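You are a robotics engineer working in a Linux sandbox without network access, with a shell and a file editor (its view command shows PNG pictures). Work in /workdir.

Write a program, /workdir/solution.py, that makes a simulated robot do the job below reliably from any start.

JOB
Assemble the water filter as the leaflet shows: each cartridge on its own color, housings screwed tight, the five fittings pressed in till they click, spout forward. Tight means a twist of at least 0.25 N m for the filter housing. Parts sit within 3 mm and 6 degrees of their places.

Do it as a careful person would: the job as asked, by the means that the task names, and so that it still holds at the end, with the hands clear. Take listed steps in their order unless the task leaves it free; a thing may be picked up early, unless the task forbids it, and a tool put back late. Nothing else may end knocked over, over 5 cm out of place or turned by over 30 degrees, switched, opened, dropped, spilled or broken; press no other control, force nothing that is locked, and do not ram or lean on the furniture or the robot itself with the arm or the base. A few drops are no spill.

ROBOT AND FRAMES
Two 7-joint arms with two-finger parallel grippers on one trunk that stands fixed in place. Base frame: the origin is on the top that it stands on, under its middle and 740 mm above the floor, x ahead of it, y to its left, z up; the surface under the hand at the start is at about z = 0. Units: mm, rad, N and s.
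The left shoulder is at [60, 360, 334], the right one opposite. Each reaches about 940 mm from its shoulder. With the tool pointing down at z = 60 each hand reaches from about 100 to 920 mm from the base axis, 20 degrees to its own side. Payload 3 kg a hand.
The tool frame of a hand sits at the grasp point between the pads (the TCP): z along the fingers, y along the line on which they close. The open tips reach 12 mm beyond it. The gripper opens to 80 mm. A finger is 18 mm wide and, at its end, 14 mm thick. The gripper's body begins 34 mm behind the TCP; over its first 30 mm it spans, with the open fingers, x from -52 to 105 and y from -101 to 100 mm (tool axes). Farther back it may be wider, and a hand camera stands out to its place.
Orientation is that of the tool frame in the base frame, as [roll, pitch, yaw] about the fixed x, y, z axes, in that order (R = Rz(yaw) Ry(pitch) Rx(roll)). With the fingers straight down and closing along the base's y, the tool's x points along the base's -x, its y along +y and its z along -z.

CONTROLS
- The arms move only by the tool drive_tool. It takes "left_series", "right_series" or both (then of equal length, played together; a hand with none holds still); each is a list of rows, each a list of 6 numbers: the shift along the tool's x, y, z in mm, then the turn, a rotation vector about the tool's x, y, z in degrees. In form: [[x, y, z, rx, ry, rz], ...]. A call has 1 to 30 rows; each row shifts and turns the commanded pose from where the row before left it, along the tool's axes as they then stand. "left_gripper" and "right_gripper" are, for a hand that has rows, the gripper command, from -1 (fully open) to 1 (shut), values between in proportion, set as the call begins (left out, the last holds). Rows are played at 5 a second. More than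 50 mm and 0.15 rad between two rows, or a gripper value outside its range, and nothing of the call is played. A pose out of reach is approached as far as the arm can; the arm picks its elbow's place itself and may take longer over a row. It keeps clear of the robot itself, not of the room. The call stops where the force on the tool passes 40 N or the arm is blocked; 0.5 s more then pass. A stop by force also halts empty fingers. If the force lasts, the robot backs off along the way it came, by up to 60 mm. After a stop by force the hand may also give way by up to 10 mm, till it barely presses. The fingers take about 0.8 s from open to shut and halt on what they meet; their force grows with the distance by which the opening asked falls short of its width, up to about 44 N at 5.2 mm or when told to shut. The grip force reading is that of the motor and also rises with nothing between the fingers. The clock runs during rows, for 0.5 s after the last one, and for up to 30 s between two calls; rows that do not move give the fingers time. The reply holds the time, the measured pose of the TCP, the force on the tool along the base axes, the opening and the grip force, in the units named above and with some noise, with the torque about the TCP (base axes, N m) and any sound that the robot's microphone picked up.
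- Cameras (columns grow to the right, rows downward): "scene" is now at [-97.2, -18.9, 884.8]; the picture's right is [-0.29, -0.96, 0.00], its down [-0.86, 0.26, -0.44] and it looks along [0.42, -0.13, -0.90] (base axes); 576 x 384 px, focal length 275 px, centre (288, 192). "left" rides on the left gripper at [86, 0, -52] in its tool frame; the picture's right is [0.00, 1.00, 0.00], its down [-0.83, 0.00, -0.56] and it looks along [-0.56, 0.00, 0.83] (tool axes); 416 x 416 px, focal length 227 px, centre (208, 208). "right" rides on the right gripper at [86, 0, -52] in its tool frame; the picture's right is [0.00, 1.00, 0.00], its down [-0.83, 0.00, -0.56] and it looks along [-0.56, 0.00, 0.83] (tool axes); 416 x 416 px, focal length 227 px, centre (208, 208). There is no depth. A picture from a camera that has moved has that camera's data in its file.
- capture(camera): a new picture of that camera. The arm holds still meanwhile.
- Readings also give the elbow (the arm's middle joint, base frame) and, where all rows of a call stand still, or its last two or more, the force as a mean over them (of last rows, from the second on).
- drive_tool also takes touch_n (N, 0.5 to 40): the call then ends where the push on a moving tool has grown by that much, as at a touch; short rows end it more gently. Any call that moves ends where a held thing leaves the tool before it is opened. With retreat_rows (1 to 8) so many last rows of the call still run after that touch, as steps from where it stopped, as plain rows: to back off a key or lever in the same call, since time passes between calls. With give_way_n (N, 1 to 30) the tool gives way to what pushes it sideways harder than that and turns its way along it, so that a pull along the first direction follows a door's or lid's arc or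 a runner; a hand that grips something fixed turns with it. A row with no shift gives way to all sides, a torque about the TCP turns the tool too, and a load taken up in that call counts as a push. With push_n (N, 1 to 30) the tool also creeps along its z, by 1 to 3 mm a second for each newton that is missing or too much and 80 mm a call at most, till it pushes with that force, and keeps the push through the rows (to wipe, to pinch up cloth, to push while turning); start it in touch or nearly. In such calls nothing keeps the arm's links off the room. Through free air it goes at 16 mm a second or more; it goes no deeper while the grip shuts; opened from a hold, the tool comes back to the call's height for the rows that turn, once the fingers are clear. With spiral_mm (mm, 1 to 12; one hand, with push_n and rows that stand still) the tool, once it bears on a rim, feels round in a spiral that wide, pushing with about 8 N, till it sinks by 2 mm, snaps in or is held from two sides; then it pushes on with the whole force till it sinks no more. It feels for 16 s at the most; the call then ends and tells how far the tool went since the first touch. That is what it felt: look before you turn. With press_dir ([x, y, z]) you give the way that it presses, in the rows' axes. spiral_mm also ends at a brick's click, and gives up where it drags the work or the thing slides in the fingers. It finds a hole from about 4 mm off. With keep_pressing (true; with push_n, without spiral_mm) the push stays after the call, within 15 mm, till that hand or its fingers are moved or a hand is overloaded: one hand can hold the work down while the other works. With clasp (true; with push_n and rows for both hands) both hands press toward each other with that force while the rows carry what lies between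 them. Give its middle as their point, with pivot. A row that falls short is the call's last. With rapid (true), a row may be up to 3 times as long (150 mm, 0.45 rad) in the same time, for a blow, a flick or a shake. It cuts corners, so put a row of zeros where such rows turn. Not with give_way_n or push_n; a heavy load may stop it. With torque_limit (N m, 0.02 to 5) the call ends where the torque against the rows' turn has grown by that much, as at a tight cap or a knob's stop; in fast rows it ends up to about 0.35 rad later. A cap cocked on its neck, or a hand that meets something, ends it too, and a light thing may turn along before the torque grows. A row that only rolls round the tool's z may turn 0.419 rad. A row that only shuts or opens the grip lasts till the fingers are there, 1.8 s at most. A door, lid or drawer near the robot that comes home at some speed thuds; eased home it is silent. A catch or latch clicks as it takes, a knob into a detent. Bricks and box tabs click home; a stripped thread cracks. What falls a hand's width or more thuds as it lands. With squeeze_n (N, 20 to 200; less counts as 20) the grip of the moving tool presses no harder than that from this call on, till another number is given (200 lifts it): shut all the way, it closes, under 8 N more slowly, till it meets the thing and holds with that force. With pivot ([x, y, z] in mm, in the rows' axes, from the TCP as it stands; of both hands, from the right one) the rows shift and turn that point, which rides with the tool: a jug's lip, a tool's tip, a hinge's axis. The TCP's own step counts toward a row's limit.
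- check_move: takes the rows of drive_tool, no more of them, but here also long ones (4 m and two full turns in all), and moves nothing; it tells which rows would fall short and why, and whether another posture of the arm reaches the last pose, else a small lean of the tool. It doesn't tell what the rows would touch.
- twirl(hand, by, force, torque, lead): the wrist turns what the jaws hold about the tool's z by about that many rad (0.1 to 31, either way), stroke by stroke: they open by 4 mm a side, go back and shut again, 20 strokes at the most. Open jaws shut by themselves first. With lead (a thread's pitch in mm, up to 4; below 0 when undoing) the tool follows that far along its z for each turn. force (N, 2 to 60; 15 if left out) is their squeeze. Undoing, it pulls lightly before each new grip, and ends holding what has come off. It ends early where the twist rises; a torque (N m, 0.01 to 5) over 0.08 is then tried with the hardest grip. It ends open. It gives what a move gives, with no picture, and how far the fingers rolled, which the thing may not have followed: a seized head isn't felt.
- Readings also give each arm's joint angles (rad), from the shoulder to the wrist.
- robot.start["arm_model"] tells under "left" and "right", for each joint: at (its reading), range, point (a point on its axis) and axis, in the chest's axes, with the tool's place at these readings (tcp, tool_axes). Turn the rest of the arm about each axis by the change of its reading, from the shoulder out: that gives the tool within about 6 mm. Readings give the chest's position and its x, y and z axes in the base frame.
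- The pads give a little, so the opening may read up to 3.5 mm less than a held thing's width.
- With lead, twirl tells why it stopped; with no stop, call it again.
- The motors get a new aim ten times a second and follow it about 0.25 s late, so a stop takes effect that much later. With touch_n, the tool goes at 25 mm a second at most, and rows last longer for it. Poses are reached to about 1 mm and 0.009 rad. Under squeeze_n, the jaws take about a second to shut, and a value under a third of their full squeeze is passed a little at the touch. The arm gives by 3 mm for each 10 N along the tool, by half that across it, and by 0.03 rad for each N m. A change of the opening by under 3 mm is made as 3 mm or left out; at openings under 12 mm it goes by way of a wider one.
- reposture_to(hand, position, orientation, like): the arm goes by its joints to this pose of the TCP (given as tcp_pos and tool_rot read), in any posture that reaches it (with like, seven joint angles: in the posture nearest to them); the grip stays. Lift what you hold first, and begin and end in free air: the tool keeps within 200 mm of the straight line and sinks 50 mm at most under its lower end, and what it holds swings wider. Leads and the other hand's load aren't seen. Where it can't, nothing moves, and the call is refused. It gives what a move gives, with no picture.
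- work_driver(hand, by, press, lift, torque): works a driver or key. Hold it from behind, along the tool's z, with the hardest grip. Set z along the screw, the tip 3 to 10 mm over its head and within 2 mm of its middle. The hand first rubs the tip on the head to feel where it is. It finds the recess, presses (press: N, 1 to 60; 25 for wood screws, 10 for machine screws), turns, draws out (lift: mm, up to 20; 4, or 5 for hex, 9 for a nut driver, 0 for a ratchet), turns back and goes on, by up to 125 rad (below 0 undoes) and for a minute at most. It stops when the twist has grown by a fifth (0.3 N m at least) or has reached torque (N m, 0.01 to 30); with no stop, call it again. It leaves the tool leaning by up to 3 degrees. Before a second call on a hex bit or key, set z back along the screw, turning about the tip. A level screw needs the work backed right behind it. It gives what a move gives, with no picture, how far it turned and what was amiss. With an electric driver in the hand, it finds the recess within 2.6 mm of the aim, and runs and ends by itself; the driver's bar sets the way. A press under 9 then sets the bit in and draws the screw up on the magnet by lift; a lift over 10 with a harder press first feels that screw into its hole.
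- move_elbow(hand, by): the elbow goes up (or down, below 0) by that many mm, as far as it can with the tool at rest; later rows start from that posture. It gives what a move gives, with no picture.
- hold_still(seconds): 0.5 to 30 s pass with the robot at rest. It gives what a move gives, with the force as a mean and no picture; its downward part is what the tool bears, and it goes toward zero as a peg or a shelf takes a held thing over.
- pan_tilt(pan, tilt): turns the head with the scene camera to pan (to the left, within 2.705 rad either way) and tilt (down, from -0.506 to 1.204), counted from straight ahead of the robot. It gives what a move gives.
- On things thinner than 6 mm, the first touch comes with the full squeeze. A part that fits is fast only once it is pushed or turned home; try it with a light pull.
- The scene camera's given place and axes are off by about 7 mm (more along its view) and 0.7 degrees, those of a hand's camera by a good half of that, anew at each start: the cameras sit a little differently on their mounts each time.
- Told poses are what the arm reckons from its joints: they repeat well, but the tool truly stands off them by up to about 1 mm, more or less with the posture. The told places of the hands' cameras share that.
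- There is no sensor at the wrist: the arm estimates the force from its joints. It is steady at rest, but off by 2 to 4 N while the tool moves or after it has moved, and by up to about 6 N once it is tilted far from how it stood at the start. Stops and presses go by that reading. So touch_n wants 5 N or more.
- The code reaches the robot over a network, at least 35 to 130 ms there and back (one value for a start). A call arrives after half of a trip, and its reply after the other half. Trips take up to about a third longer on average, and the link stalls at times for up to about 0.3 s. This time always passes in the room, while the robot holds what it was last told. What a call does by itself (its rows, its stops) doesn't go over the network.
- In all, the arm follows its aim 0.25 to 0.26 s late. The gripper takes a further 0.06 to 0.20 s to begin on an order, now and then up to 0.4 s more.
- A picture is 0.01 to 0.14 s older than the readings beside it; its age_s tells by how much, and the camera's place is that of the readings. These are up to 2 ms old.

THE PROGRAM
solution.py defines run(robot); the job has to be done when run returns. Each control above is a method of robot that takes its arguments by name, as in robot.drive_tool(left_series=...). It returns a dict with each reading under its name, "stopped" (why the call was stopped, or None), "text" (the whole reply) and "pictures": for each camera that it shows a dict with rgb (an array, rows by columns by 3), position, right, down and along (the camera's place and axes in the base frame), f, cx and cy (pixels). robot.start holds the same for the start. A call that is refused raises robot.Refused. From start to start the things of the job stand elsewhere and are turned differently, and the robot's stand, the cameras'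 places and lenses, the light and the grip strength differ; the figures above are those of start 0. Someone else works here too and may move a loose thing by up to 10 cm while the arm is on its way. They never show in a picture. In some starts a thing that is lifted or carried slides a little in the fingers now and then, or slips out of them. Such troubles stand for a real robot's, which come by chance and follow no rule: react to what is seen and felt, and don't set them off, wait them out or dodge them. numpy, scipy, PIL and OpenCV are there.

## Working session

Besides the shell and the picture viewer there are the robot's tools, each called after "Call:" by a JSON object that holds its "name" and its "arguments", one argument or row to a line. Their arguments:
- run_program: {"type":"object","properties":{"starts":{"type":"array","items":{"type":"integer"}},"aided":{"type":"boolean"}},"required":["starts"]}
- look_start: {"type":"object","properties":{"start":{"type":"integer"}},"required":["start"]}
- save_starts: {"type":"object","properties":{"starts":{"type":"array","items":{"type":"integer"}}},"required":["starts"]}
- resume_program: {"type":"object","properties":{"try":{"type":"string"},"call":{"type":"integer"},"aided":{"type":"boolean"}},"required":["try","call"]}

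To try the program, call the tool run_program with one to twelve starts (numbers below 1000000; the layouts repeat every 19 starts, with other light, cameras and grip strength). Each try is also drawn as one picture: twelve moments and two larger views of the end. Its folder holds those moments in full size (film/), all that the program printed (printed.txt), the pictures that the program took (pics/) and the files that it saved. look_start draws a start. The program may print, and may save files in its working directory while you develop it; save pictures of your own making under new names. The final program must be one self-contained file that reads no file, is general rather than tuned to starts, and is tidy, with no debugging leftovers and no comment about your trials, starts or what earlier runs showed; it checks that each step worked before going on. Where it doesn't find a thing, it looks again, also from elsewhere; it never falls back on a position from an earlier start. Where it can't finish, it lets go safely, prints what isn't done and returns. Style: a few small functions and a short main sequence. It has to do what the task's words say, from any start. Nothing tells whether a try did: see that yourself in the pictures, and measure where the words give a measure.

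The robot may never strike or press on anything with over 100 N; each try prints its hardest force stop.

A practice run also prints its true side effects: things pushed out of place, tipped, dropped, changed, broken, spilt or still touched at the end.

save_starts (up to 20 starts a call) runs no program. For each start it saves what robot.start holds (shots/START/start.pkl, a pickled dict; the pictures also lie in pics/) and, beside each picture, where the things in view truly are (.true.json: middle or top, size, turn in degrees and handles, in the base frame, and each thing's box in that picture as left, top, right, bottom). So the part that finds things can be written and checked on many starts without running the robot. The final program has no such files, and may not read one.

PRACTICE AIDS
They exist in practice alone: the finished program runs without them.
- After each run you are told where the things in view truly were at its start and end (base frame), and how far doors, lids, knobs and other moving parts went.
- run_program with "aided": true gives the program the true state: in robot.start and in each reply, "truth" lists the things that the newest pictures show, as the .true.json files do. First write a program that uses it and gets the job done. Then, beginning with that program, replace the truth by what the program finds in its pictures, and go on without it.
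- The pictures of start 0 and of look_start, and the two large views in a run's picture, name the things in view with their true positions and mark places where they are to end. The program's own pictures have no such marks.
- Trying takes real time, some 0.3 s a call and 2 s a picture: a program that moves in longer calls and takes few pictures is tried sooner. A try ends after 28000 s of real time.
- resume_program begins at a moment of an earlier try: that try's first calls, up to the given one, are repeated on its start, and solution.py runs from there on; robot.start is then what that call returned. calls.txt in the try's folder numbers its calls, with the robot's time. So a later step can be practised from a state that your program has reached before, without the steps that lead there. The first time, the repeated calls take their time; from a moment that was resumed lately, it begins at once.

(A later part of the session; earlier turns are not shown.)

```bash
cd /workdir && wc -l src/* && cat src/e_robot.py
```

```text
  226 src/a_geom.py
   67 src/b_models.py
  130 src/c_kin.py
  358 src/d_vision.py
  220 src/e_robot.py
   60 src/exp_lib.py
  263 src/f_plan.py
  182 src/g_look.py
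  210 src/h_handle.py
   94 src/i_main.py
 1810 total
# ---------------------------------------------------------------- moving the arms

class Thing:
    def __init__(self, name, model, pose=None):
        self.name, self.model, self.pose = name, model, pose

    def middle(self):
        return apply(self.pose, self.model.middle[None])[0]


class Cell:
    """The robot with its latest readings, and everything that is known to stand around it."""

    def __init__(self, robot):
        self.robot, self.reply, self.clicks = robot, robot.start, 0
        self.arms = [Arm(self, side) for side in ("left", "right")]
        self.all = [Thing("pole", POLE, shift())] + [Thing("pedestal", PEDESTAL, shift(60, y)) for y in (360, -360)]
        self.base, self.peg_board = Thing("filter base", BASE), Thing("peg board", PEG_BOARD)
        self.unseen = [Thing("unseen things", UNSEEN, shift())]     # kept clear of until all things are found

    @property
    def things(self):
        """The things whose places are known."""
        return [thing for thing in self.all if thing.pose is not None]

    @contextlib.contextmanager
    def supposing(self, poses):
        """Take things to be at other poses for a while."""
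        real = {thing: thing.pose for thing in poses}
        try:
            for thing, pose in poses.items():
                thing.pose = pose
            yield
        finally:
            for thing, pose in real.items():
                thing.pose = pose

    def seat(self, part):
        return self.base.pose @ part.place

    def at_seat(self, thing):
        return isinstance(thing, Part) and thing.pose is not None and norm(thing.pose[:2, 3] - self.seat(thing)[:2, 3]) < 20

    def place(self, thing, pose):
        """Take a thing to stand at this pose; the filter base takes along the parts that are at their seats."""
        for part in list(filter(self.at_seat, self.all)) if thing is self.base else []:
            part.pose = pose @ inv(thing.pose) @ part.pose
        thing.pose = pose

    def peg_holes(self):
        return [self.peg_board.pose @ shift(*at, BAR_TOP - STEM) for at in PEG_HOLES]

    def call(self, control, **arguments):
        try:
            self.reply = getattr(self.robot, control)(**arguments)
        except self.robot.Refused as refusal:
            raise Refusal(f"{control} was refused: {refusal}")
        self.clicks += any(sound in self.reply["text"] for sound in ("snap", "click"))
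        for arm in (arm for arm in self.arms if arm.held):
            arm.held.pose = arm.pose @ arm.in_hand
            if arm.read("opening") < 1 or "left the tool" in self.reply["text"]:
                arm.drop()
                raise Setback("it slipped out of the fingers")
        return self.reply

    def distance(self, balls, skip=()):
        """How far each ball is from the table and the things on it."""
        skip = list(skip) + [arm.held for arm in self.arms]
        gaps = [t.model.distance(t.pose, balls) for t in self.things + self.unseen if t not in skip]
        return np.min(gaps + [balls[..., 2] - balls[..., 3]], 0)


def ball_gap(a, b):
    return (norm(a[..., :, None, :3] - b[..., None, :, :3]) - a[..., :, None, 3] - b[..., None, :, 3]).min((-1, -2))


def straight(a, b, step=20.0, angle=0.1):
    """Poses along the straight line from a to b, a itself left out."""
    d = difference(a, b)
    n = int(max(norm(d[:3]) / step, norm(d[3:]) / angle)) + 1
    return [a @ small_motion(d * i / n) for i in range(1, n + 1)]


class Arm:
    def __init__(self, cell, side):
        self.cell, self.side, self.kin = cell, side, Kinematics(side)
        self.camera_error, self.casts = np.zeros(6), []
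        self.held, self.in_hand = None, None    # the part in the hand, and its pose in the tool's frame
        self.ceiling = 0.0                      # the height from which the hand last came down

    def read(self, name):
        return np.array(self.cell.reply[f"{self.side}_{name}"], float)

    @property
    def q(self):
        return self.read("joint angles")

    @property
    def pose(self):
        T = shift(*self.read("tcp_pos"))
        T[:3, :3] = Rotation.from_euler("xyz", self.read("tool_rot")).as_matrix()
        return T

    @property
    def other(self):
        return next(arm for arm in self.cell.arms if arm is not self)

    def outline(self):
        hand = hand_balls(self.read("opening"))
        return np.vstack([hand, move_balls(self.in_hand, self.held.kind.balls)]) if self.held else hand

    def room(self, q, hand, other_q=PARKED, skip=()):
        """The free room round the links and round the hand, for each posture."""
        links, hand = self.kin.balls(q, hand)
        fixed = np.vstack(self.other.kin.balls(other_q, PALM_BALLS[::4]))
        ends = np.concatenate([links[..., 14:, :], hand[..., ::3, :]], -2)
        robot = np.minimum(np.minimum(ball_gap(links, fixed), ball_gap(ends, fixed) - 20), ball_gap(ends, links[..., :7, :]) - 15)
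        return np.minimum(self.cell.distance(links[..., 3:, :], skip).min(-1), robot), self.cell.distance(hand, skip).min(-1)

    def way_is_free(self, a, b, hand):
        """Whether the joints can go straight from a to b. The room asked for grows away from the two ends."""
        way = np.linspace(a, b, int(effort(a, b) / 0.04) + 3)
        tcp = self.kin.tool(way)[:, :3, 3]
        room = np.minimum(*self.room(way, hand, self.other.q))
        needed = np.minimum(*(room[end] + np.maximum(norm(tcp - tcp[end]) - 30, 0) / 12 for end in (0, -1)))
        return (room > np.minimum(needed, 26) - 4).all()

    def way_out(self, q, hand):
        """Postures that lead from q up into the open, in growing steps."""
        way = [q]
        for step in (0.02, 0.03, 0.05, 0.07, 0.1, 0.15, 0.2):
            near = np.clip(way[-1] + RNG.normal(0, step, (80, 7)), JOINT_LOW + 0.11, JOINT_HIGH - 0.11)
            room = np.minimum(*self.room(near, hand, self.other.q))
            way.append(near[(room + self.kin.tool(near)[:, 2, 3] / 10 - 3 * strain(near)).argmax()])
        return way[1:]

    def route(self, goal):
        """Postures to pass through on a free way to the goal, short and low if possible."""
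        hand = self.outline()
        if self.way_is_free(self.q, goal, hand):
            return [goal]
        for scatter in (0.2, 0.3, 0.3, 0.6):
            ends = np.array([self.q, goal, PARKED] + self.way_out(self.q, hand) + self.way_out(goal, hand))
            blends = ends[RNG.integers(len(ends), size=(400, 2))].mean(1) + RNG.normal(0, scatter, (400, 7))
            blends = blends[(np.minimum(*self.room(blends, hand, self.other.q)) > 28) & (joint_room(blends) > 0.15)]
            nodes = np.vstack([ends, blends[np.argsort(self.kin.tool(blends)[:, 2, 3] + RNG.uniform(0, 600, len(blends)))[:50]]])
            toll = 0.3 + 2 * ramp(self.kin.tool(nodes)[:, 2, 3], 300, 900)
            cost = effort(nodes[:, None], nodes) + toll[:, None] + toll
            path = cheapest_path(cost, lambda a, b: cost[a, b] * self.way_is_free(nodes[a], nodes[b], hand), 400)
            if path:
                return nodes[path[1:]]
        raise Setback("there is no free way for the arm")

    def reposture(self, q):
        """Take a posture close by, by the joints or else by the tool's rows. Returns False if the arm was stopped."""
        poses = self.kin.tool(np.linspace(self.q, q, 4))
        try:
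            return not self.cell.call("reposture_to", hand=self.side, position=poses[-1, :3, 3].tolist(), like=q.tolist(),
                                      orientation=Rotation.from_matrix(poses[-1, :3, :3]).as_euler("xyz").tolist())["stopped"]
        except Refusal:
            return all(self.slide(pose, touch_n=15) for pose in poses[1:])

    def swing(self, goal):
        """Move the joints straight to a posture, in short legs: on a long one the robot may choose a way of its own.

        Returns False if the arm has strayed from that line.
        """
        way = np.linspace(self.q, goal, int(effort(self.q, goal) / (0.45 if self.held else 0.9)) + 2)
        for before, q in zip(way, way[1:]):
            if not self.reposture(q):
                self.reposture(before)
                raise Setback("the arm was stopped on its way")
            links = self.kin.balls(np.array([self.q, q]), PALM_BALLS)[0]
            if norm(links[0] - links[1])[2:].max() > 90:
                return False
        return True

    def travel(self, goal):
        """Go to a posture through free air, with the other arm parked."""
        self.ceiling = 0.0
        if goal is not PARKED and effort(self.other.q, PARKED) > 0.4:
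            self.other.travel(PARKED)
        for _ in range(3):
            if all(self.swing(q) for q in self.route(goal)):
                return
        raise Setback("the arm does not take the planned posture")

    def rows(self, rows, opening=None, **options):
        if opening is not None:
            options[f"{self.side}_gripper"] = float(1 - opening / 40)
        return self.cell.call("drive_tool", **{f"{self.side}_series": np.asarray(rows, float).tolist()}, **options)

    def slide(self, goal, step=25.0, **options):
        """Move the tool along a straight line. Returns False if it was stopped on the way or fell short."""
        poses = [self.pose] + straight(self.pose, goal, step)
        rows = [difference(a, b) / (1, 1, 1, DEG, DEG, DEG) for a, b in zip(poses, poses[1:])]
        stopped = any(self.rows(rows[i:i + 30], **options)["stopped"] for i in range(0, len(rows), 30))
        return not stopped and norm(self.pose[:3, 3] - goal[:3, 3]) < 18

    def grip(self, opening, **options):
        self.rows(np.zeros((2, 6)), opening, **options)
        return self.read("opening")

    def carry(self, part, in_hand):
        self.held, self.in_hand, part.pose = part, in_hand, self.pose @ in_hand

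    def drop(self):
        """Take the held part to lie under where it was last."""
        part, self.held = self.held, None
        spot = part.middle()[:2]
        part.pose = part.model.set_down(np.eye(4), np.r_[spot, floor_under(spot[None], self.cell.things)])

    def let_go(self, opening):
        self.held = None
        self.grip(opening)

    def capture(self):
        return View(self.cell.robot.capture(camera=self.side)["pictures"][self.side], self)
```

```bash
cd /workdir && cat src/h_handle.py
```

```text
# ---------------------------------------------------------------- handling the parts

TWIST = 0.38        # N m, well over what counts as tight
PAD_GIVE = 1.0      # by which the opening reads less than the width of what is held


def raised(pose, height):
    return shift(z=height) @ pose


def sighted(cell, thing, view, tool):
    """A tool pose that was planned at a thing, moved to where this hand's camera sees the thing.

    The more level the camera looks, the less is made of what it tells along its line of sight.
    """
    (_, score), pose = refit(cell, thing, [view], (30, 30, 0, 0, 0, 0.03 * (thing.model.radius > 100)), (5, 3, 1.5, 1))
    if score < 0.9 * FOUND or norm(pose[:3, 3] - thing.pose[:3, 3]) > 8:
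        raise Setback(f"the {thing.name} is not where it was")
    moved = pose @ inv(thing.pose) @ tool
    x, y, z = (tool - view.camera)[:3, 3]
    doubt = 0.36 * np.outer((x, y, 0), (x, y, 0)) / (0.36 * (x * x + y * y) + z * z)
    return shift(*doubt @ (tool - moved)[:3, 3]) @ moved


def check_in_hand(arm, view):
    """Correct the pose of the held, upright part by what the hand's camera shows of it across its line of sight."""
    part, middle = arm.held, arm.held.middle()
    pose = fit(part.model, part.pose, [view], (5, 3, 1.5, 1, 1), (3, 3, 3, 0.02, 0.02, 0.15 * (not part.model.round)))
    sight = (middle - view.camera[:3, 3]) / norm(middle - view.camera[:3, 3])
    off = apply(pose, part.model.middle[None])[0] - middle
    twist = heading(pose @ inv(part.pose)) * (abs(sight[2]) > 0.6)      # a level view doesn't tell the heading
    if abs(twist) > 7 * DEG:
        raise Setback("it sits askew in the fingers")
    moved = shift(*middle + 0.75 * (off - off @ sight * sight)) @ turn("z", 0.75 * twist) @ shift(*-middle)
    arm.carry(part, inv(arm.pose) @ moved @ part.pose)


def hover(hold):
    """Bring the hand to above a hold, and take a picture from there."""
    hold.arm.travel(hold.q)
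    return hold.arm.capture()


def lower(arm, goal, gentle=8.0):
    """Go straight down to a pose, the last stretch slowly, and stop at a touch. Returns the height still to go."""
    arm.ceiling = max(arm.ceiling, arm.pose[2, 3])
    over = raised(goal, max(arm.pose[2, 3] - goal[2, 3] - 5, gentle))
    if arm.slide(over, touch_n=15) and arm.slide(raised(goal, gentle), touch_n=12):
        arm.slide(goal, 1.5, touch_n=7)
    return arm.pose[2, 3] - goal[2, 3]


def lift(arm):
    """Go straight up to where the hand came down from."""
    if arm.ceiling > arm.pose[2, 3] + 2 and not arm.slide(raised(arm.pose, arm.ceiling - arm.pose[2, 3]), 15):
        raise Setback("the hand could not be lifted")


def push(arm, force, **options):
    arm.rows(np.zeros((8, 6)), push_n=force, press_dir=(-arm.pose[2, :3]).tolist(), **options)


@contextlib.contextmanager
def holding(cell, part, hold):
    """Come down on a part and grip it; afterwards, whatever happens, let go of it and draw the hand up."""
    arm, grip = hold.arm, hold.grip
    opening, deeper = min(grip.width + grip.play, 80), 4 * (part.model is RING)
    part.tried.append(hold.tool)
    try:
        arm.grip(opening)
        tool = sighted(cell, part, hover(hold), hold.tool)
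        if lower(arm, raised(tool, -deeper) @ shift(z=-grip.back), 8 + deeper) > 3 + deeper:
            raise Setback("the hand met something on its way down")
        if grip.back:
            arm.slide(tool, 1.5, touch_n=7)
        if not 1.5 < arm.grip(0) < opening - 2 or abs(arm.read("opening") + PAD_GIVE - grip.width) > grip.doubt:
            raise Setback("the fingers did not close on it")
        arm.carry(part, shift(*difference(arm.pose, tool)[:3] * (1, 0, 1)) @ inv(grip.frame))
        yield
    except Setback:
        if arm.held:
            lower(arm, raised(arm.pose, -arm.pose[2, 3]))
        raise
    finally:
        arm.let_go(opening)
        if grip.back:
            arm.slide(arm.pose @ shift(z=-grip.back), touch_n=12)
        lift(arm)


def guide_in(arm, part, tool, force):
    """Lower a part onto its peg or into its hole; if it meets the rim, feel round for the way in."""
    rim, clicks = part.kind.rim, arm.cell.clicks
    if lower(arm, raised(tool, -3), rim + 9) - 3 > rim / 2 or part.model is HOUSING:
        push(arm, force, spiral_mm=5)
    if arm.pose[2, 3] - tool[2, 3] > max(rim / 2 + 2, 7) and arm.cell.clicks == clicks:
        raise Setback("it did not go in")


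def screw_tight(cell, arm):
    """Screw the held housing down. Returns whether it got tight."""
    for _ in range(3):
        reply = cell.call("twirl", hand=arm.side, by=14, force=30, torque=TWIST, lead=2)
        if "rose to the torque" in reply["text"]:
            return True
    return False


def fasten(cell, arm, part, clicks):
    """Screw or press home a part that is held in its seat. clicks: how many had been heard before it got there."""
    if part.model is HOUSING:
        part.fast = screw_tight(cell, arm)
    elif part.model in FITTINGS:
        for force in (22, 30):
            if cell.clicks == clicks:
                push(arm, force)
        part.fast = cell.clicks > clicks
    else:
        push(arm, 28)
        part.fast = True


def insert(cell, part, hold, tool):
    """Fit the held part into its seat. One whose heading is in doubt is left standing loose, to be looked at first."""
    arm, clicks = hold.arm, cell.clicks
    if part.model is SPOUT or (part.model is ELBOW and hold.grip.cost >= LAST_RESORT):
        guide_in(arm, part, tool, 8)
        part.fast = cell.clicks > clicks
    else:
        guide_in(arm, part, tool, 10 if part.model is HOUSING else 20)
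        fasten(cell, arm, part, clicks)
        if part.model in FITTINGS and not part.fast:
            raise Setback("it did not click home")


def put(cell, part, hold, stop):
    """Take the held part to a stop, and set it down or fit it there."""
    arm = hold.arm
    lift(arm)
    view = hover(hold)
    if stop.fixture is cell.base and part.model not in (RING, HOUSING, SPOUT):
        check_in_hand(arm, view)
    tool = hold.tool @ inv(hold.grip.frame) @ inv(arm.in_hand)
    if stop.fixture:
        tool = sighted(cell, stop.fixture, view, tool)
    if not stop.fixture or part.model is RING:  # a ring is let go just over its neck
        if lower(arm, tool if stop.fixture else raised(tool, -7), 14) > 35:
            raise Setback("something is in the way where it is to go")
    elif stop.fixture is cell.base:
        insert(cell, part, hold, tool)
    else:
        guide_in(arm, part, tool, 8)
    if stop.fixture is cell.base:
        arm.carry(part, inv(arm.pose) @ cell.seat(part))


def move(cell, part, start, end, stop):
    """Take a part from where it is to a stop; if that goes wrong, put it back."""
    in_hole = any(norm(hole[:3, 3] - part.pose[:3, 3]) < 6 for hole in cell.peg_holes())
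    origin, part.fast = Stop(part.pose, 0, cell.peg_board if in_hole else None), False
    with holding(cell, part, start):
        try:
            put(cell, part, end, stop)
        except Setback:
            if start.arm.held:
                part.tried.append(end.tool)
                put(cell, part, start, origin)
                start.arm.held = None
            raise


def best_hold(cell, part, grips, pose, any_side=True):
    holds = [find_hold(arm, part, grip, pose, any_side) for arm in cell.arms for grip in grips]
    if not any(holds):
        raise Setback("no way of reaching it in its seat was found")
    return min(filter(None, holds), key=lambda hold: hold.cost + hold.grip.cost)


def refasten(cell, part):
    """Grip a part that stands loose in its seat and turn it to its heading. If that takes little, screw or press it home."""
    hold = best_hold(cell, part, [grip for grip in part.kind.grips if grip.upright], part.pose)
    seat, error, arm, clicks = cell.seat(part), heading_error(cell, part), hold.arm, cell.clicks
    slight = abs(error) < 4 * DEG               # then half of it may be the cameras' own
    with holding(cell, part, hold):
        if not part.model.round:
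            arm.slide(seat @ turn("z", -error / 2 if slight else -error) @ inv(seat) @ arm.pose, torque_limit=0.5)
        if slight:
            fasten(cell, arm, part, clicks)


def settle_ring(cell, part):
    """Sweep a ring that hangs on its neck to the middle, and push it down with the tips of the open fingers."""
    x, y, _ = apply(inv(cell.seat(part)), part.middle()[None])[0]
    size, play = 2 * RING.high[0], min(2 * np.hypot(x, y) + 6, 21)
    sweeps = [Grip(turn("z", np.arctan2(x, -y) + a) @ shift(z=13) @ DOWN, size, play, 12 * np.sin(a) ** 2, True)
              for a in circle(24)]
    hold = best_hold(cell, part, sweeps, cell.seat(part), any_side=False)
    arm = hold.arm
    part.tried.append(hold.tool)
    arm.grip(size + play)
    tool = sighted(cell, cell.base, hover(hold), hold.tool)
    lower(arm, raised(tool, -3), 24)
    arm.grip(size - 1)
    arm.grip(size + play)
    if arm.slide(raised(tool, 30), touch_n=12):
        arm.grip(size - 7)
        lower(arm, raised(tool, 5), 20)
    lift(arm)
```

```bash
cd /workdir && cat src/f_plan.py
```

```text
# ---------------------------------------------------------------- planning how a part gets to its seat

# upright: fit for putting the part onto a peg or into a hole; doubt: by how much the opening may differ from the width;
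# back: how far the open hand has to draw back before it can go up past the part (such a grip leaves the heading in doubt)
Grip = namedtuple("Grip", "frame width play cost upright doubt back", defaults=[5, 0])
Hold = namedtuple("Hold", "cost arm grip tool rise q")       # q: the posture at rise mm above the tool's pose
Stop = namedtuple("Stop", "pose cost fixture")               # fixture: the thing that takes the part, if it is not set down
TIP_ROOM, LAST_RESORT = 2.0, 2.0


def tip_reach(tilt):
    """How far the finger tips reach below the TCP when the hand leans about its closing line."""
    return 12 * abs(np.cos(tilt)) + 9 * abs(np.sin(tilt))


def side_grips(width, height, tilts, cost=0.0, upright=True, lying=np.inf, top=np.inf, frame=np.eye(4), play=10):
    """Grips across a part at a height, with the hand leaning from the part's axis by the tilts, to either side.

    lying is the height of the axis when the part lies, top the part's length: with them the grips are
    moved so that the tips clear the table when the part lies or stands on its head.
    """
    grips = []
    for tilt in sorted({sign * t * DEG for t in tilts for sign in (1, -1)}):
        aside = max(tip_reach(np.pi / 2 - tilt) + TIP_ROOM - lying, 0) * (abs(tilt) > 35 * DEG)
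        z = min(height, top - tip_reach(tilt) - TIP_ROOM) if abs(tilt) > 115 * DEG else height
        grips.append(Grip(frame @ shift(np.sign(tilt) * aside, 0, z) @ turn("y", tilt) @ DOWN, width, play,
                          cost + 0.5 * min(abs(tilt), 1.5), upright and abs(tilt) < 80 * DEG))
    return grips


def end_grips(model, lying):
    """Grips from end to end of a lying fitting."""
    return [Grip(shift(max(tip_reach(tilt) + TIP_ROOM + 1 - lying, 0), 0, model.middle[2]) @ turn("z", tilt) @ turn("x", flip)
                 @ turn("y", -np.pi / 2), model.high[2], 10, LAST_RESORT, False)
            for flip in (np.pi / 2, -np.pi / 2) for tilt in np.radians((-40, -20, 0, 20, 40))]


def pinches(part, floor):
    """Grips from any side on a small part as it lies, good enough to get it out of a tight spot."""
    axes = [move_balls(piece.frame, ball_grid([0], [0], piece.half[2] * spread(5), 0)) for piece in part.model.hull]
    body, grips = apply(part.pose, np.vstack(axes)[:, :3]), []
    for yaw in circle(24):
        across = shift(*np.median(body, 0)[:2]) @ turn("z", yaw)
        points = apply(inv(across) @ part.pose, part.model.points)
        low, high = points[:, 1].min(), points[:, 1].max()
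        for tilt, raised in itertools.product(np.radians((-30, 0, 30)), (0, 4, 9)):
            tool = across @ shift(0, (low + high) / 2, floor + tip_reach(tilt) + TIP_ROOM + raised) @ turn("y", tilt) @ DOWN
            grips.append(Grip(inv(part.pose) @ tool, high - low, 6, 2 * LAST_RESORT + raised / 2 + (high - low) / 10, False, 80))
    return grips


def fitting_grips(model, lying, head, neck):
    """The grips of a round fitting; head and neck are each a width and a height."""
    return (side_grips(*head, ANY_TILT, lying=lying, top=model.high[2])
            + side_grips(*neck, (60, 75, 90, 110, 130), LAST_RESORT, False, lying) + end_grips(model, lying))


def ring_grips():
    """Grips on a ring's wall, and by its faces for when it stands on edge."""
    wall = [grip for tilt in (0, 15, 35) for side in (1, -1)
            for grip in side_grips(5, tip_reach(tilt * DEG) + 1, [tilt], min(tilt / 8, 1.9), frame=shift(y=26.9 * side), play=7)]
    return wall + [Grip(shift(0, 31 * side, 2.5) @ turn("x", side * np.pi / 2), 5, 8, LAST_RESORT, False) for side in (1, -1)]


def with_narrow(grips):
    """The grips, and each again with the fingers opened less, for tight spots."""
    return grips + [grip._replace(play=5, cost=grip.cost + LAST_RESORT) for grip in grips]


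class Kind:
    """How a kind of part is handled.

    stops are the leans at which it may be set down, each with its risk; above is how high over its seat
    the hand takes it before it is screwed on or let go, and rim how much higher it may get caught.
    round_grips are those that fit at any turn about the axis of a part that is not round as a whole.
    """

    def __init__(self, model, grips, stops, above=0.0, rim=STEM, reversible=False, round_grips=()):
        self.model, self.above, self.rim, self.reversible, self.balls = model, above, rim, reversible, body_balls(model)
        self.stops = [(turn("x", angle * DEG), risk) for angle, risk in stops.items()]
        self.grips, self.round_grips = with_narrow(grips), with_narrow(list(round_grips))
        self.symmetries = turn("z", circle(24 if model.round else 1))
        if reversible:
            self.symmetries = np.vstack([self.symmetries, shift(z=model.high[2]) @ turn("x", np.pi) @ self.symmetries])


ANY_TILT = (0, 10, 20, 32, 45, 60, 75, 90, 110, 135, 149)
RING_KIND = Kind(RING, ring_grips(), {0: 0, 60: 3}, 17.5, 0)
HOUSING_KIND = Kind(HOUSING, side_grips(35, 103, [0]) + side_grips(35, 105, (25, 45, 55), 1.0, False)
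                    + side_grips(35, 101, (75, 90), 1.0, False) + side_grips(56, 79, (45, 55), 0, False)
                    + side_grips(56, 70, (70, 90), 0, False, 11) + side_grips(56, 25, [110], 0, False, 11)
                    + side_grips(56, 9, [130], 0, False), {0: 0, 90: 1}, 6, 3.3)
CARTRIDGE_KINDS = {paint: Kind(model, side_grips(37.3, 63, (0, 15, 30)) + side_grips(37.3, 63, (45, 60, 75, 90), upright=False),
                               {0: 0, 90: 1}, 0, PEG_TOP - BASE_TOP, True) for paint, model in CARTRIDGES.items()}
GAUGE_KIND = Kind(GAUGE, fitting_grips(GAUGE, 19, (37.7, 30), (37.7, 20)), {55: 0, 90: 1, 103: 2})
KNOB_KIND = Kind(KNOB, fitting_grips(KNOB, 14.6, (29.2, 26), (29.2, 15)), {90: 0, 104: 1})
STOPPER_KIND = Kind(STOPPER, fitting_grips(STOPPER, 9, (21.7, 28), (18, 14)), {82: 0, 104: 1})
ELBOW_KIND = Kind(ELBOW, [grip for a in (np.pi / 2, -np.pi / 2)
                          for grip in side_grips(34.2, 30.5, ANY_TILT, lying=9, top=39.8, frame=shift(8.1) @ turn("z", a))]
                  + [grip for a in (0, np.pi)
                     for grip in side_grips(18, 30.5, (45, 60, 90), LAST_RESORT, lying=9, frame=turn("z", a))],
                  {90: 0, 270: 0, 104: 1, 256: 1},
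                  round_grips=side_grips(18, 9.5, (65, 90, 115), LAST_RESORT, False, 9) + end_grips(ELBOW, 9))
SPOUT_KIND = Kind(SPOUT, side_grips(8.6, 94, (0, 15, 30), frame=turn("z", np.pi)) + side_grips(8.6, 94, (0, 15, 30), 1.3)
                  + side_grips(8.6, 80, (45, 60, 75), 0.6)
                  + [grip for bend in SPOUT.hull[5::3]
                     for grip in side_grips(8.6, 0, [90], 12, False, 6, frame=bend.frame @ turn("z", np.pi / 2))],
                  {90: 3, 270: 3},
                  round_grips=[grip._replace(back=18) for grip in side_grips(19.4, 32, (55, 65, 90), 8, lying=8.5)
                               + side_grips(8.6, 60, (60, 75, 90), 9, lying=6) + side_grips(9.6, 0, [90], 12, False, 8.5)])


class Part(Thing):
    def __init__(self, name, kind, place):
        super().__init__(name, kind.model)
        self.kind, self.place = kind, place     # place: its seat in the frame of the filter base
        self.fast = False                       # felt to be home
        self.done = False                       # also seen to be home
        self.tried = []                         # the tool poses at which it was handled so far

    def grips(self):
        """Its kind's grips, the round ones turned so that the fingers close level as it lies, or as it would lie."""
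        upward = np.arctan2(self.pose[2, 1], self.pose[2, 0]) if np.sin(lean(self.pose)) > 0.3 else np.pi / 2
        levels = turn("z", upward + circle(2))
        return self.kind.grips + [grip._replace(frame=level @ grip.frame) for grip in self.kind.round_grips for level in levels]

    def tries(self, tool):
        return sum(norm(difference(tool, earlier) / (15, 15, 15, 0.3, 0.3, 0.3)) < 1 for earlier in self.tried)


def way_down(arm, part, grip, pose, tool, q):
    """From how high the hand comes down to a tool pose, its posture up there, and the cost of that way; or None."""
    hand, rises = hand_balls(grip.width + grip.play), np.arange(20, 175, 12)
    balls = move_balls(shift(z=rises) @ tool, np.vstack([hand, move_balls(inv(grip.frame), part.kind.balls)]))
    gaps = arm.cell.distance(balls, [part])
    gaps[:, :len(hand)] = np.minimum(gaps[:, :len(hand)], part.model.distance(pose, balls[:, :len(hand)]))
    room = np.minimum(gaps.min(1) // 1, 15) * (rises > 40)
    top = room.argmax()
    if room[top] < 8 or gaps[:top + 1, :len(hand)].min() < 0.3:
        return None
    way = arm.kin.follow(q, shift(z=rises[:top + 1]) @ tool)
    gap = arm.room(way, hand[:1], skip=[part])[0].min() if len(way) > top else 0
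    return (rises[top], way[-1], 15 - room[top] + strain(way[-1]) / 2 + 6 * ramp(gap, 28, 12)) if gap > 10 else None


def find_hold(arm, part, grip, pose, any_side=True):
    """The best way for an arm to come straight down to a grip on the part at this pose, or None."""
    cell, hand = arm.cell, hand_balls(grip.width + grip.play)
    tools = pose @ part.kind.symmetries[:None if any_side else 1] @ grip.frame
    tools = tools[(lean(tools) > 95 * DEG) & (move_balls(tools, hand) @ (0, 0, 1, -1) > 0.5).all(-1)]
    if not len(tools) or norm(pose[:3, 3] - arm.kin.shoulder[:3, 3]) > 950:
        return None
    balls = move_balls(shift(z=np.array([0, 6, 20, 45])[:, None]) @ tools, hand)
    room, pose = cell.distance(balls, [part]).min(-1), pose @ shift(*grip.back * grip.frame[:3, 2])
    free = (room.min(0) > 0.3) & (part.model.distance(pose, balls).min((0, 2)) > 0.3)
    options = []
    for tool, gap in zip(tools[free], room[1:, free].min(0)):
        if part.tries(tool) < 2:
            q = arm.kin.postures(tool, 0.09)
            low_camera = ramp((tool @ CAMERA_MOUNT)[2, 3] - tool[2, 3], 40, -20)
            cost = strain(q) + 3 * ramp(gap, 8, 0) + 3 * part.tries(tool) + 1.5 * low_camera
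            options += [(cost[i], tool, q[i]) for i in np.argsort(cost)[:24:3]]
    options = sorted(options, key=lambda option: option[0])[:60]
    if not options:
        return None
    room = arm.room(np.array([q for _, _, q in options]), hand[:1], skip=[part])[0]
    options = [(cost + 2 * ramp(gap, 35, 10), tool, q) for (cost, tool, q), gap in zip(options, room) if gap > 10]
    for cost, tool, q in sorted(options, key=lambda option: option[0])[:6]:
        if way := way_down(arm, part, grip, pose, tool, q):
            return Hold(cost + way[2], arm, grip, tool, *way[:2])
    return None


def free_spots(cell, part, count=14):
    """Level spots with room for the part and for a hand, as (x, y, z) with a cost each."""
    spots = np.mgrid[110:FAR_END:10, -590:600:10].reshape(2, -1).T + (0, cell.base.pose[1, 3])
    floor = floor_under(spots, cell.things).reshape(61, -1)
    steps = cv2.morphologyEx(floor, cv2.MORPH_GRADIENT, np.ones((3, 3))) > 1
    low, tall = ((cell.distance(np.c_[spots, np.full((len(spots), 2), (z, 0))], [part]) < gap).reshape(floor.shape)
                 for z, gap in ((16, 4.5), (80, 9)))
    low[-1] = low[:, 0] = low[:, -1] = True
    level, room, hand_room = (10 * cv2.distanceTransform(np.uint8(~mask), cv2.DIST_L2, 5).ravel() for mask in (steps, low, tall))
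    cost = 2 * ramp(room - part.model.radius, 70, 15) + 3 * ramp(hand_room, 190, 80) + norm(spots - cell.base.pose[:2, 3]) / 400
    cost += sum(2 * ramp(norm(spots - arm.kin.shoulder[:2, 3]), 330, 200) for arm in cell.arms)
    cost[(level < 0.8 * part.model.radius + 8) | (room < part.model.radius + 15)] = np.inf
    found = []
    while len(found) < count and np.isfinite(cost.min()):
        best = cost.argmin()
        found.append((np.r_[spots[best], floor.flat[best]], cost[best]))
        cost[norm(spots - spots[best]) < 70] = np.inf
    return found


def stopovers(cell, part, turns):
    """Where the part can be left to be gripped anew: on free spots in these turns, and a fitting also in the peg board."""
    stops = [Stop(pose, cost + risk, None) for spot, cost in free_spots(cell, part) for rest, risk in turns for pose in
             part.model.set_down(turn("z", circle(1 if part.model.round and rest[2, 2] > 0.99 else 8)) @ rest, spot)]
    for hole in cell.peg_holes() if part.model in FITTINGS else []:
        if cell.distance(move_balls(hole, ball_grid([0], [0], [25], 5)), [part, cell.peg_board]) > 15:
            stops += [Stop(hole @ turn("z", a), 1.5, cell.peg_board) for a in circle(1 if part.model.round else 12)]
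    return stops


def first_move(cell, part, stops, grips, exits=None):
    """The first move on the cheapest way from stops[0] to stops[1]: the holds at its two ends, and the stop that it leads to.

    The graph's nodes are the stops and the ways of holding the part; each hold is an edge between the two.
    With exits, the way may end at any of the further stops, at those costs.
    """
    poses, n, holds = np.array([stop.pose for stop in stops]), len(stops), {}
    holders = [(arm, grip) for arm in cell.arms for grip in grips]
    risks, fixtures = np.array([stop.cost for stop in stops]), np.array([stop.fixture is not None for stop in stops])
    floors = floor_under(poses[:, :2, 3], cell.things) * ~fixtures

    def true_cost(a, b):
        i, j = min(a, b), max(a, b)
        if j < n:
            return exits[j - 2]
        if (i, j) not in holds:
            holds[i, j] = find_hold(holders[j - n][0], part, holders[j - n][1], poses[i])
        return 2 + holds[i, j].cost + (holds[i, j].grip.cost + risks[i]) / 2 if holds[i, j] else 0

    cost = np.zeros((n + len(holders),) * 2)
    for j, (arm, grip) in enumerate(holders, n):
        if grip.cost < LAST_RESORT or true_cost(0, j):
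            up = np.einsum("pi,sij->psj", poses[:, 2], part.kind.symmetries @ grip.frame)
            hand = hand_balls(grip.width + grip.play)
            lowest = (up[..., :3] @ hand[:, :3].T + up[..., 3:] - hand[:, 3]).min(-1)
            away = norm(poses[:, :2, 3] - arm.kin.shoulder[:2, 3])
            possible = ((lowest > floors[:, None]) & (up[..., 2] < -0.1)).any(1) & (away < 850) & (grip.upright | ~fixtures)
            cost[:n, j] = possible * (3 + (grip.cost + risks) / 2 + ramp(np.abs(away - 520), 120, 300))
            cost[0, j], cost[1, j] = true_cost(0, j), exits is None and not grip.back and cost[1, j] and true_cost(1, j)
    if exits is not None:
        cost[1, 2:n] = exits
    path = cheapest_path(cost, true_cost, 800)
    if not path:
        raise Setback("no way of gripping it was found")
    return holds[0, path[1]], holds[path[2], path[1]], stops[path[2]]


def plan(cell, part):
    """The next move that takes the part toward its seat."""
    ends = [Stop(part.pose, 0, None), Stop(shift(z=part.kind.above) @ cell.seat(part), 0, cell.base)]
    return first_move(cell, part, ends + stopovers(cell, part, part.kind.stops), part.grips())


def plan_aside(cell, part, space):
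    """A move that takes the part out of a space (given as balls) to a free place."""
    as_it_lies = [(shift(*-part.pose[:3, 3]) @ part.pose, 0)]
    stops = stopovers(cell, part, part.kind.stops if part.model in (SPOUT, RING) else as_it_lies)
    gaps = np.array([part.model.distance(stop.pose, space).min() for stop in stops])
    floor = apply(part.pose, part.model.points)[:, 2].min()
    grips = part.grips() + (pinches(part, floor) if part.model.radius < 29 else [])
    exits = (gaps > 4) * (0.1 + 4 * ramp(gaps, 40, 12) + 3 * ramp(gaps, 12, 4))
    return first_move(cell, part, [Stop(part.pose, 0, None)] * 2 + stops, grips, exits)


def space_of(hold):
    """Balls round the arm and the hand as they come down to a hold."""
    links, hand = hold.arm.kin.balls(hold.q, hand_balls(hold.grip.width + hold.grip.play))
    return np.vstack([np.vstack([links, hand]) - (0, 0, drop, 0) for drop in np.linspace(0, hold.rise, 4)])
```

```bash
cd /workdir && cat src/g_look.py src/i_main.py
```

```text
# ---------------------------------------------------------------- finding things

FOUND = 0.2         # the least match at which a thing counts as seen


def camera_pose(point, yaw, slant, distance, roll=0.0):
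    """The tool pose from which the hand's camera looks at a point, at a slant from the vertical."""
    camera = shift(*point) @ turn("z", yaw) @ turn("y", np.pi - slant) @ turn("z", np.pi / 2 + roll) @ shift(z=-distance)
    return camera @ inv(CAMERA_MOUNT)


def free_postures(choices):
    """The arms and postures for some (cost, arm, tool pose) that are free and in reach, the better ones first."""
    choices = sorted(choices, key=lambda choice: choice[0])
    for first in range(0, len(choices), 200):
        options = []
        for cost, arm, tool in choices[first:first + 200]:
            q = arm.kin.postures(tool, 0.15)
            costs = cost + strain(q) + effort(q, arm.q) / 2 + (effort(arm.other.q, PARKED) > 0.4)
            options += [(costs[i], arm, q[i]) for i in np.argsort(costs)[:12:4]]
        for _, arm, q in sorted(options, key=lambda option: option[0]):
            if min(arm.room(q, arm.outline())) > 22:
                yield arm, q


def take_picture(choices):
    for arm, q in itertools.islice(free_postures(choices), 0, 16, 4):
        with contextlib.suppress(Setback):
            arm.travel(q)
            return arm.capture()
    raise Setback("there is no free place to look from")


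def look(cell, thing, distance, slants, arms=None):
    """Pictures of a thing from different sides, one for each slant (in degrees)."""
    point, views = thing.middle(), []
    for wanted in slants:
        choices = []
        for yaw, off, further in itertools.product(circle(12), (0, -15, -30), (0, 60, 140, 260)):
            tools = np.array([camera_pose(point, yaw, (wanted + off) * DEG, distance + further, roll) for roll in circle(4)])
            ray = (tools[0] @ CAMERA_MOUNT)[:3, 3] - point
            sight = cell.distance(np.c_[point + np.linspace(0.07, 1, 24)[:, None] * ray, np.zeros(24)], [thing]).min()
            alike = sum(ramp(-ray @ view.camera[:3, 2] / norm(ray), 0.5, 1) for view in views)
            cost = 5 * ramp(sight, 10, -2) + 6 * alike - off / 12 + further / 60 + np.array([0, 1.5, 2, 1.5])
            free = cell.distance(move_balls(tools, PALM_BALLS[::3])).min(-1) > 22
            choices += [(cost[i], arm, tools[i]) for i in np.flatnonzero(free) for arm in arms or cell.arms]
        views.append(take_picture(choices))
    return views


def survey(cell, scatter=40):
    """Pictures of the whole table from high up, from other places each time."""
    views = []
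    for arm in sorted(cell.arms, key=lambda arm: -effort(arm.q, PARKED)):
        for y in np.sign(arm.kin.shoulder[1, 3]) * np.array([80, 300, 520]):
            point = (415, y, 0) + RNG.uniform(-scatter, scatter, 3) * (1, 1, 0)
            choices = [(abs(yaw) + up / 50, arm, camera_pose(point, yaw, 13 * DEG, 480 + up))
                       for yaw in (0, -0.5, 0.5) for up in (0, 50)]
            views.append(take_picture(choices))
    return views


def best_place(cell, thing, views, extent=None):
    """How well and where the pictures show a thing: near its last place or, with extent, anywhere that far round it."""
    model = thing.model
    others = [other for other in cell.things if other is not thing and not (thing is cell.base and cell.at_seat(other))]
    centre = thing.middle() if thing.pose is not None else np.array([390, 0 if cell.base.pose is None else cell.base.pose[1, 3]])
    best = (0, None)
    if isinstance(thing, Part):
        places = [cell.seat(thing)] + (cell.peg_holes() if model in FITTINGS else [])
        places = [place for place in places if (extent or norm(place[:2, 3] - centre[:2]) < model.radius)
                  and overlap(model, place, [other for other in others if isinstance(other, Part)]) < 3]
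        if places:
            score, pose = search_at(model, views, others, places)
            best = (score + 0.2 * (score > FOUND / 2) * (thing.fast or (model is SPOUT and score > FOUND)), pose)
    if extent:
        return search(model, views, others, centre, extent, best)
    return search_near(model, views, others, centre, higher(best, polish(model, thing.pose, views, others, 4)))


def refit(cell, thing, views, play, reaches):
    """Fit a thing to new pictures, from its known pose on. Returns how well it matches before and after, and the pose."""
    others = [other for other in neighbours(thing.model, thing.pose, cell.things) if other is not thing]
    pose = fit(thing.model, thing.pose, views, reaches, play, others=others)
    return [match(thing.model, p[None], views, others=others, partly=True)[0, 0] for p in (thing.pose, pose)], pose


def follow_base(cell, views):
    """The filter base is light: take note if the pictures show that it has shifted."""
    (before, after), pose = refit(cell, cell.base, views, FLAT, (10, 5, 2.5, 2))
    if after > max(before + 0.05, FOUND) and norm(apply(pose, BASE.points) - apply(cell.base.pose, BASE.points)).max() > 3:
        cell.place(cell.base, pose)


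def locate(cell, part):
    """Find a part anew and closely: where it was, else round about, else anywhere on the table."""
    radius, last = part.model.radius, part.pose
    for extent in (None, (170, 170), (400, 1200)):
        if extent and (last is not None or extent[0] > 200):
            views = look(cell, part, 330 + radius, (20, 20)) if extent[0] < 200 else survey(cell)
            score, pose = best_place(cell, part, views, extent)
            if score < FOUND:
                continue
            part.pose = pose
        if part.pose is not None:
            views = look(cell, part, 125 + 1.2 * radius, (50, 50, 25)[:3 if part.model in FITTINGS else 2])
            if cell.at_seat(part):
                follow_base(cell, views)
            score, pose = best_place(cell, part, views)
            if score > FOUND * (1.1 if extent else 1):
                part.pose = squared(part.model, pose)
                return
            part.pose = last
    raise Setback("it was not found")


def squared(model, pose):
    """The same pose of a round model, turned about its axis so that its y is level."""
    return pose @ turn("z", np.arctan2(pose[2, 1], pose[2, 0])) if model.round and np.sin(lean(pose)) > 0.05 else pose


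def heading_error(cell, part):
    return 0.0 if part.model.round else heading(inv(cell.seat(part)) @ part.pose)


def in_seat(cell, part):
    """Whether a part is in its seat, though perhaps not yet home. A ring may hang askew on its neck."""
    T = inv(cell.seat(part)) @ part.pose
    x, y, z = apply(T, part.model.middle[None])[0] - apply(turn("z", heading(T)), part.model.middle[None])[0]
    askew = min(lean(T), np.pi - lean(T)) if part.kind.reversible else lean(T)
    if part.model is RING:
        return askew < 30 * DEG and np.hypot(x, y) < 9 and z < 17
    return askew < 8 * DEG and np.hypot(x, y) < 6 and z < 4 + part.kind.rim / 2 + 6 * (part.model is HOUSING)


def big_first(parts):
    return sorted(parts, key=lambda part: -part.model.radius * (part.model is not SPOUT))


def look_over(cell):
    """Look at the whole table again, and then for each loose part that doesn't show where it was."""
    views = survey(cell)
    for thing in (cell.base, cell.peg_board):
        score, pose = best_place(cell, thing, views, (130, 130))
        if score > FOUND / 2:
            cell.place(thing, pose)
    for part in big_first(thing for thing in cell.all if isinstance(thing, Part) and not cell.at_seat(thing)):
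        score, pose = (0, None) if part.pose is None else best_place(cell, part, views)
        if score < FOUND or norm(apply(pose, part.model.middle[None])[0] - part.middle()) > 12:
            with contextlib.suppress(Setback):
                locate(cell, part)


def find_furniture(cell, thing, views):
    """Find the base, a board or the leaflet, with new pictures if need be."""
    for _ in range(3):
        score, pose = best_place(cell, thing, views, (330, 640))
        if score > FOUND:
            thing.pose = pose
            return
        views[:] = survey(cell)
    raise Setback(f"the {thing.name} was not found")


def take_stock(cell, parts):
    """Find everything on the table, and calibrate the hands' cameras on the filter base."""
    cell.all += [cell.base, Thing("leaflet", LEAFLET), Thing("rib board", RIB_BOARD), cell.peg_board]
    views = survey(cell, 0)
    find_furniture(cell, cell.base, views)
    close = [view for arm in cell.arms for view in look(cell, cell.base, 260, (40, 40, 40), [arm])]
    cell.base.pose = fit(BASE, cell.base.pose, views + close, (10, 6, 3, 2, 1, 1), FLAT, arms=cell.arms)
    for view in views:
        view.mask_hand()
    for thing in cell.all[-3:]:
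        find_furniture(cell, thing, views)
    cell.all += parts
    for part in big_first(parts):
        score, pose = best_place(cell, part, views, (330, 640))
        part.pose = pose if score > FOUND else None
    cell.unseen = []


# ---------------------------------------------------------------- the job

def leaflet_steps():
    """The parts, step by step as the leaflet has them."""
    def fitting(name, kind, port, turned=0):
        return Part(name, kind, shift(*PORTS[port], PORT_TOP - STEM) @ turn("z", turned * DEG))

    cartridges = {"white": "sediment cartridge", "black": "carbon cartridge", "green": "mineral cartridge"}
    return [[Part("seal ring", RING_KIND, shift(*at, BASE_TOP)) for at in NECKS.values()],
            [Part(name, CARTRIDGE_KINDS[paint], shift(*NECKS[paint], BASE_TOP)) for paint, name in cartridges.items()],
            [Part("filter housing", HOUSING_KIND, shift(*at, 44.5)) for at in NECKS.values()],
            [fitting("inlet elbow", ELBOW_KIND, "blue", 90), fitting("pressure gauge", GAUGE_KIND, "brass"),
             fitting("flush stopper", STOPPER_KIND, "red"), fitting("tap knob", KNOB_KIND, "black")],
            [fitting("filter spout", SPOUT_KIND, "white")]]


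def next_move(cell, part):
    """The part to move next for this one's sake, and the move: its own plan if there is one, else a move that makes room."""
    with contextlib.suppress(Setback):
        return part, plan(cell, part)
    for other in sorted(neighbours(part.model, part.pose, cell.things, 130), key=lambda thing: -thing.model.radius):
        if isinstance(other, Part) and other is not part and not other.fast:
            with contextlib.suppress(Setback):
                with cell.supposing({other: None}):
                    start, end, _ = plan(cell, part)
                locate(cell, other)
                return other, plan_aside(cell, other, np.vstack([space_of(start), space_of(end)]))
    return part, plan_aside(cell, part, np.r_[part.middle(), 40][None])


def fit_part(cell, part):
    """Look at a part and do the next thing that it needs, until it is fast and is seen in its seat."""
    for _ in range(7):
        locate(cell, part)
        if part.fast and not in_seat(cell, part):       # the base may have been moved along with it
            look_over(cell)
            locate(cell, part)
        if not in_seat(cell, part):
            mover, plan_of_move = next_move(cell, part)
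            move(cell, mover, *plan_of_move)
        elif part.model is RING and part.middle()[2] > BASE_TOP + 5.5:
            settle_ring(cell, part)
        elif part.model is not RING and not part.fast:
            refasten(cell, part)
        elif abs(heading_error(cell, part)) > 6 * DEG:
            raise Setback("it has snapped in askew")
        else:
            part.done, part.fast, part.pose = True, True, cell.seat(part)
            return


def free_hemmed_in(cell, earlier, step):
    """Move those of a step's parts off the filter base that could not be gripped once the earlier ones stand on it."""
    space = np.vstack([move_balls(cell.seat(part), part.kind.balls) for part in earlier]) + (0, 0, 0, 70)
    for part in step:
        if part.pose is not None and part.model.distance(part.pose, space).min() < 0:
            with cell.supposing({other: cell.seat(other) for other in earlier}):
                free = any(find_hold(arm, part, grip, part.pose) for grip in part.grips() for arm in cell.arms)
            if not free:
                with contextlib.suppress(Setback):
                    locate(cell, part)
                    move(cell, part, *plan_aside(cell, part, space))


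def do_step(cell, step):
    """Fit the parts of one step, in several rounds; after a setback, the table is looked over anew."""
    for part in step * 6:
        try:
            if not part.done:
                fit_part(cell, part)
        except Setback as setback:
            print(f"{part.name}: {setback}")
            with contextlib.suppress(Setback):
                look_over(cell)
    if not all(part.done for part in step):
        raise Setback("a step of the leaflet could not be finished")


def run(robot):
    cell, steps = Cell(robot), leaflet_steps()
    parts = sum(steps, [])
    try:
        take_stock(cell, parts)
        for number, step in enumerate(steps, 1):
            if step[0].model is not RING and number < len(steps):
                free_hemmed_in(cell, sum(steps[:number], []), steps[number])
            do_step(cell, step)
    except Setback as setback:
        print(f"Stopped: {setback}")
    for arm in cell.arms:
        with contextlib.suppress(Setback):
            arm.travel(PARKED)
    left = [part.name for part in parts if not part.done]
    print("Not done: " + ", ".join(left) if left else "The water filter is assembled.")
```

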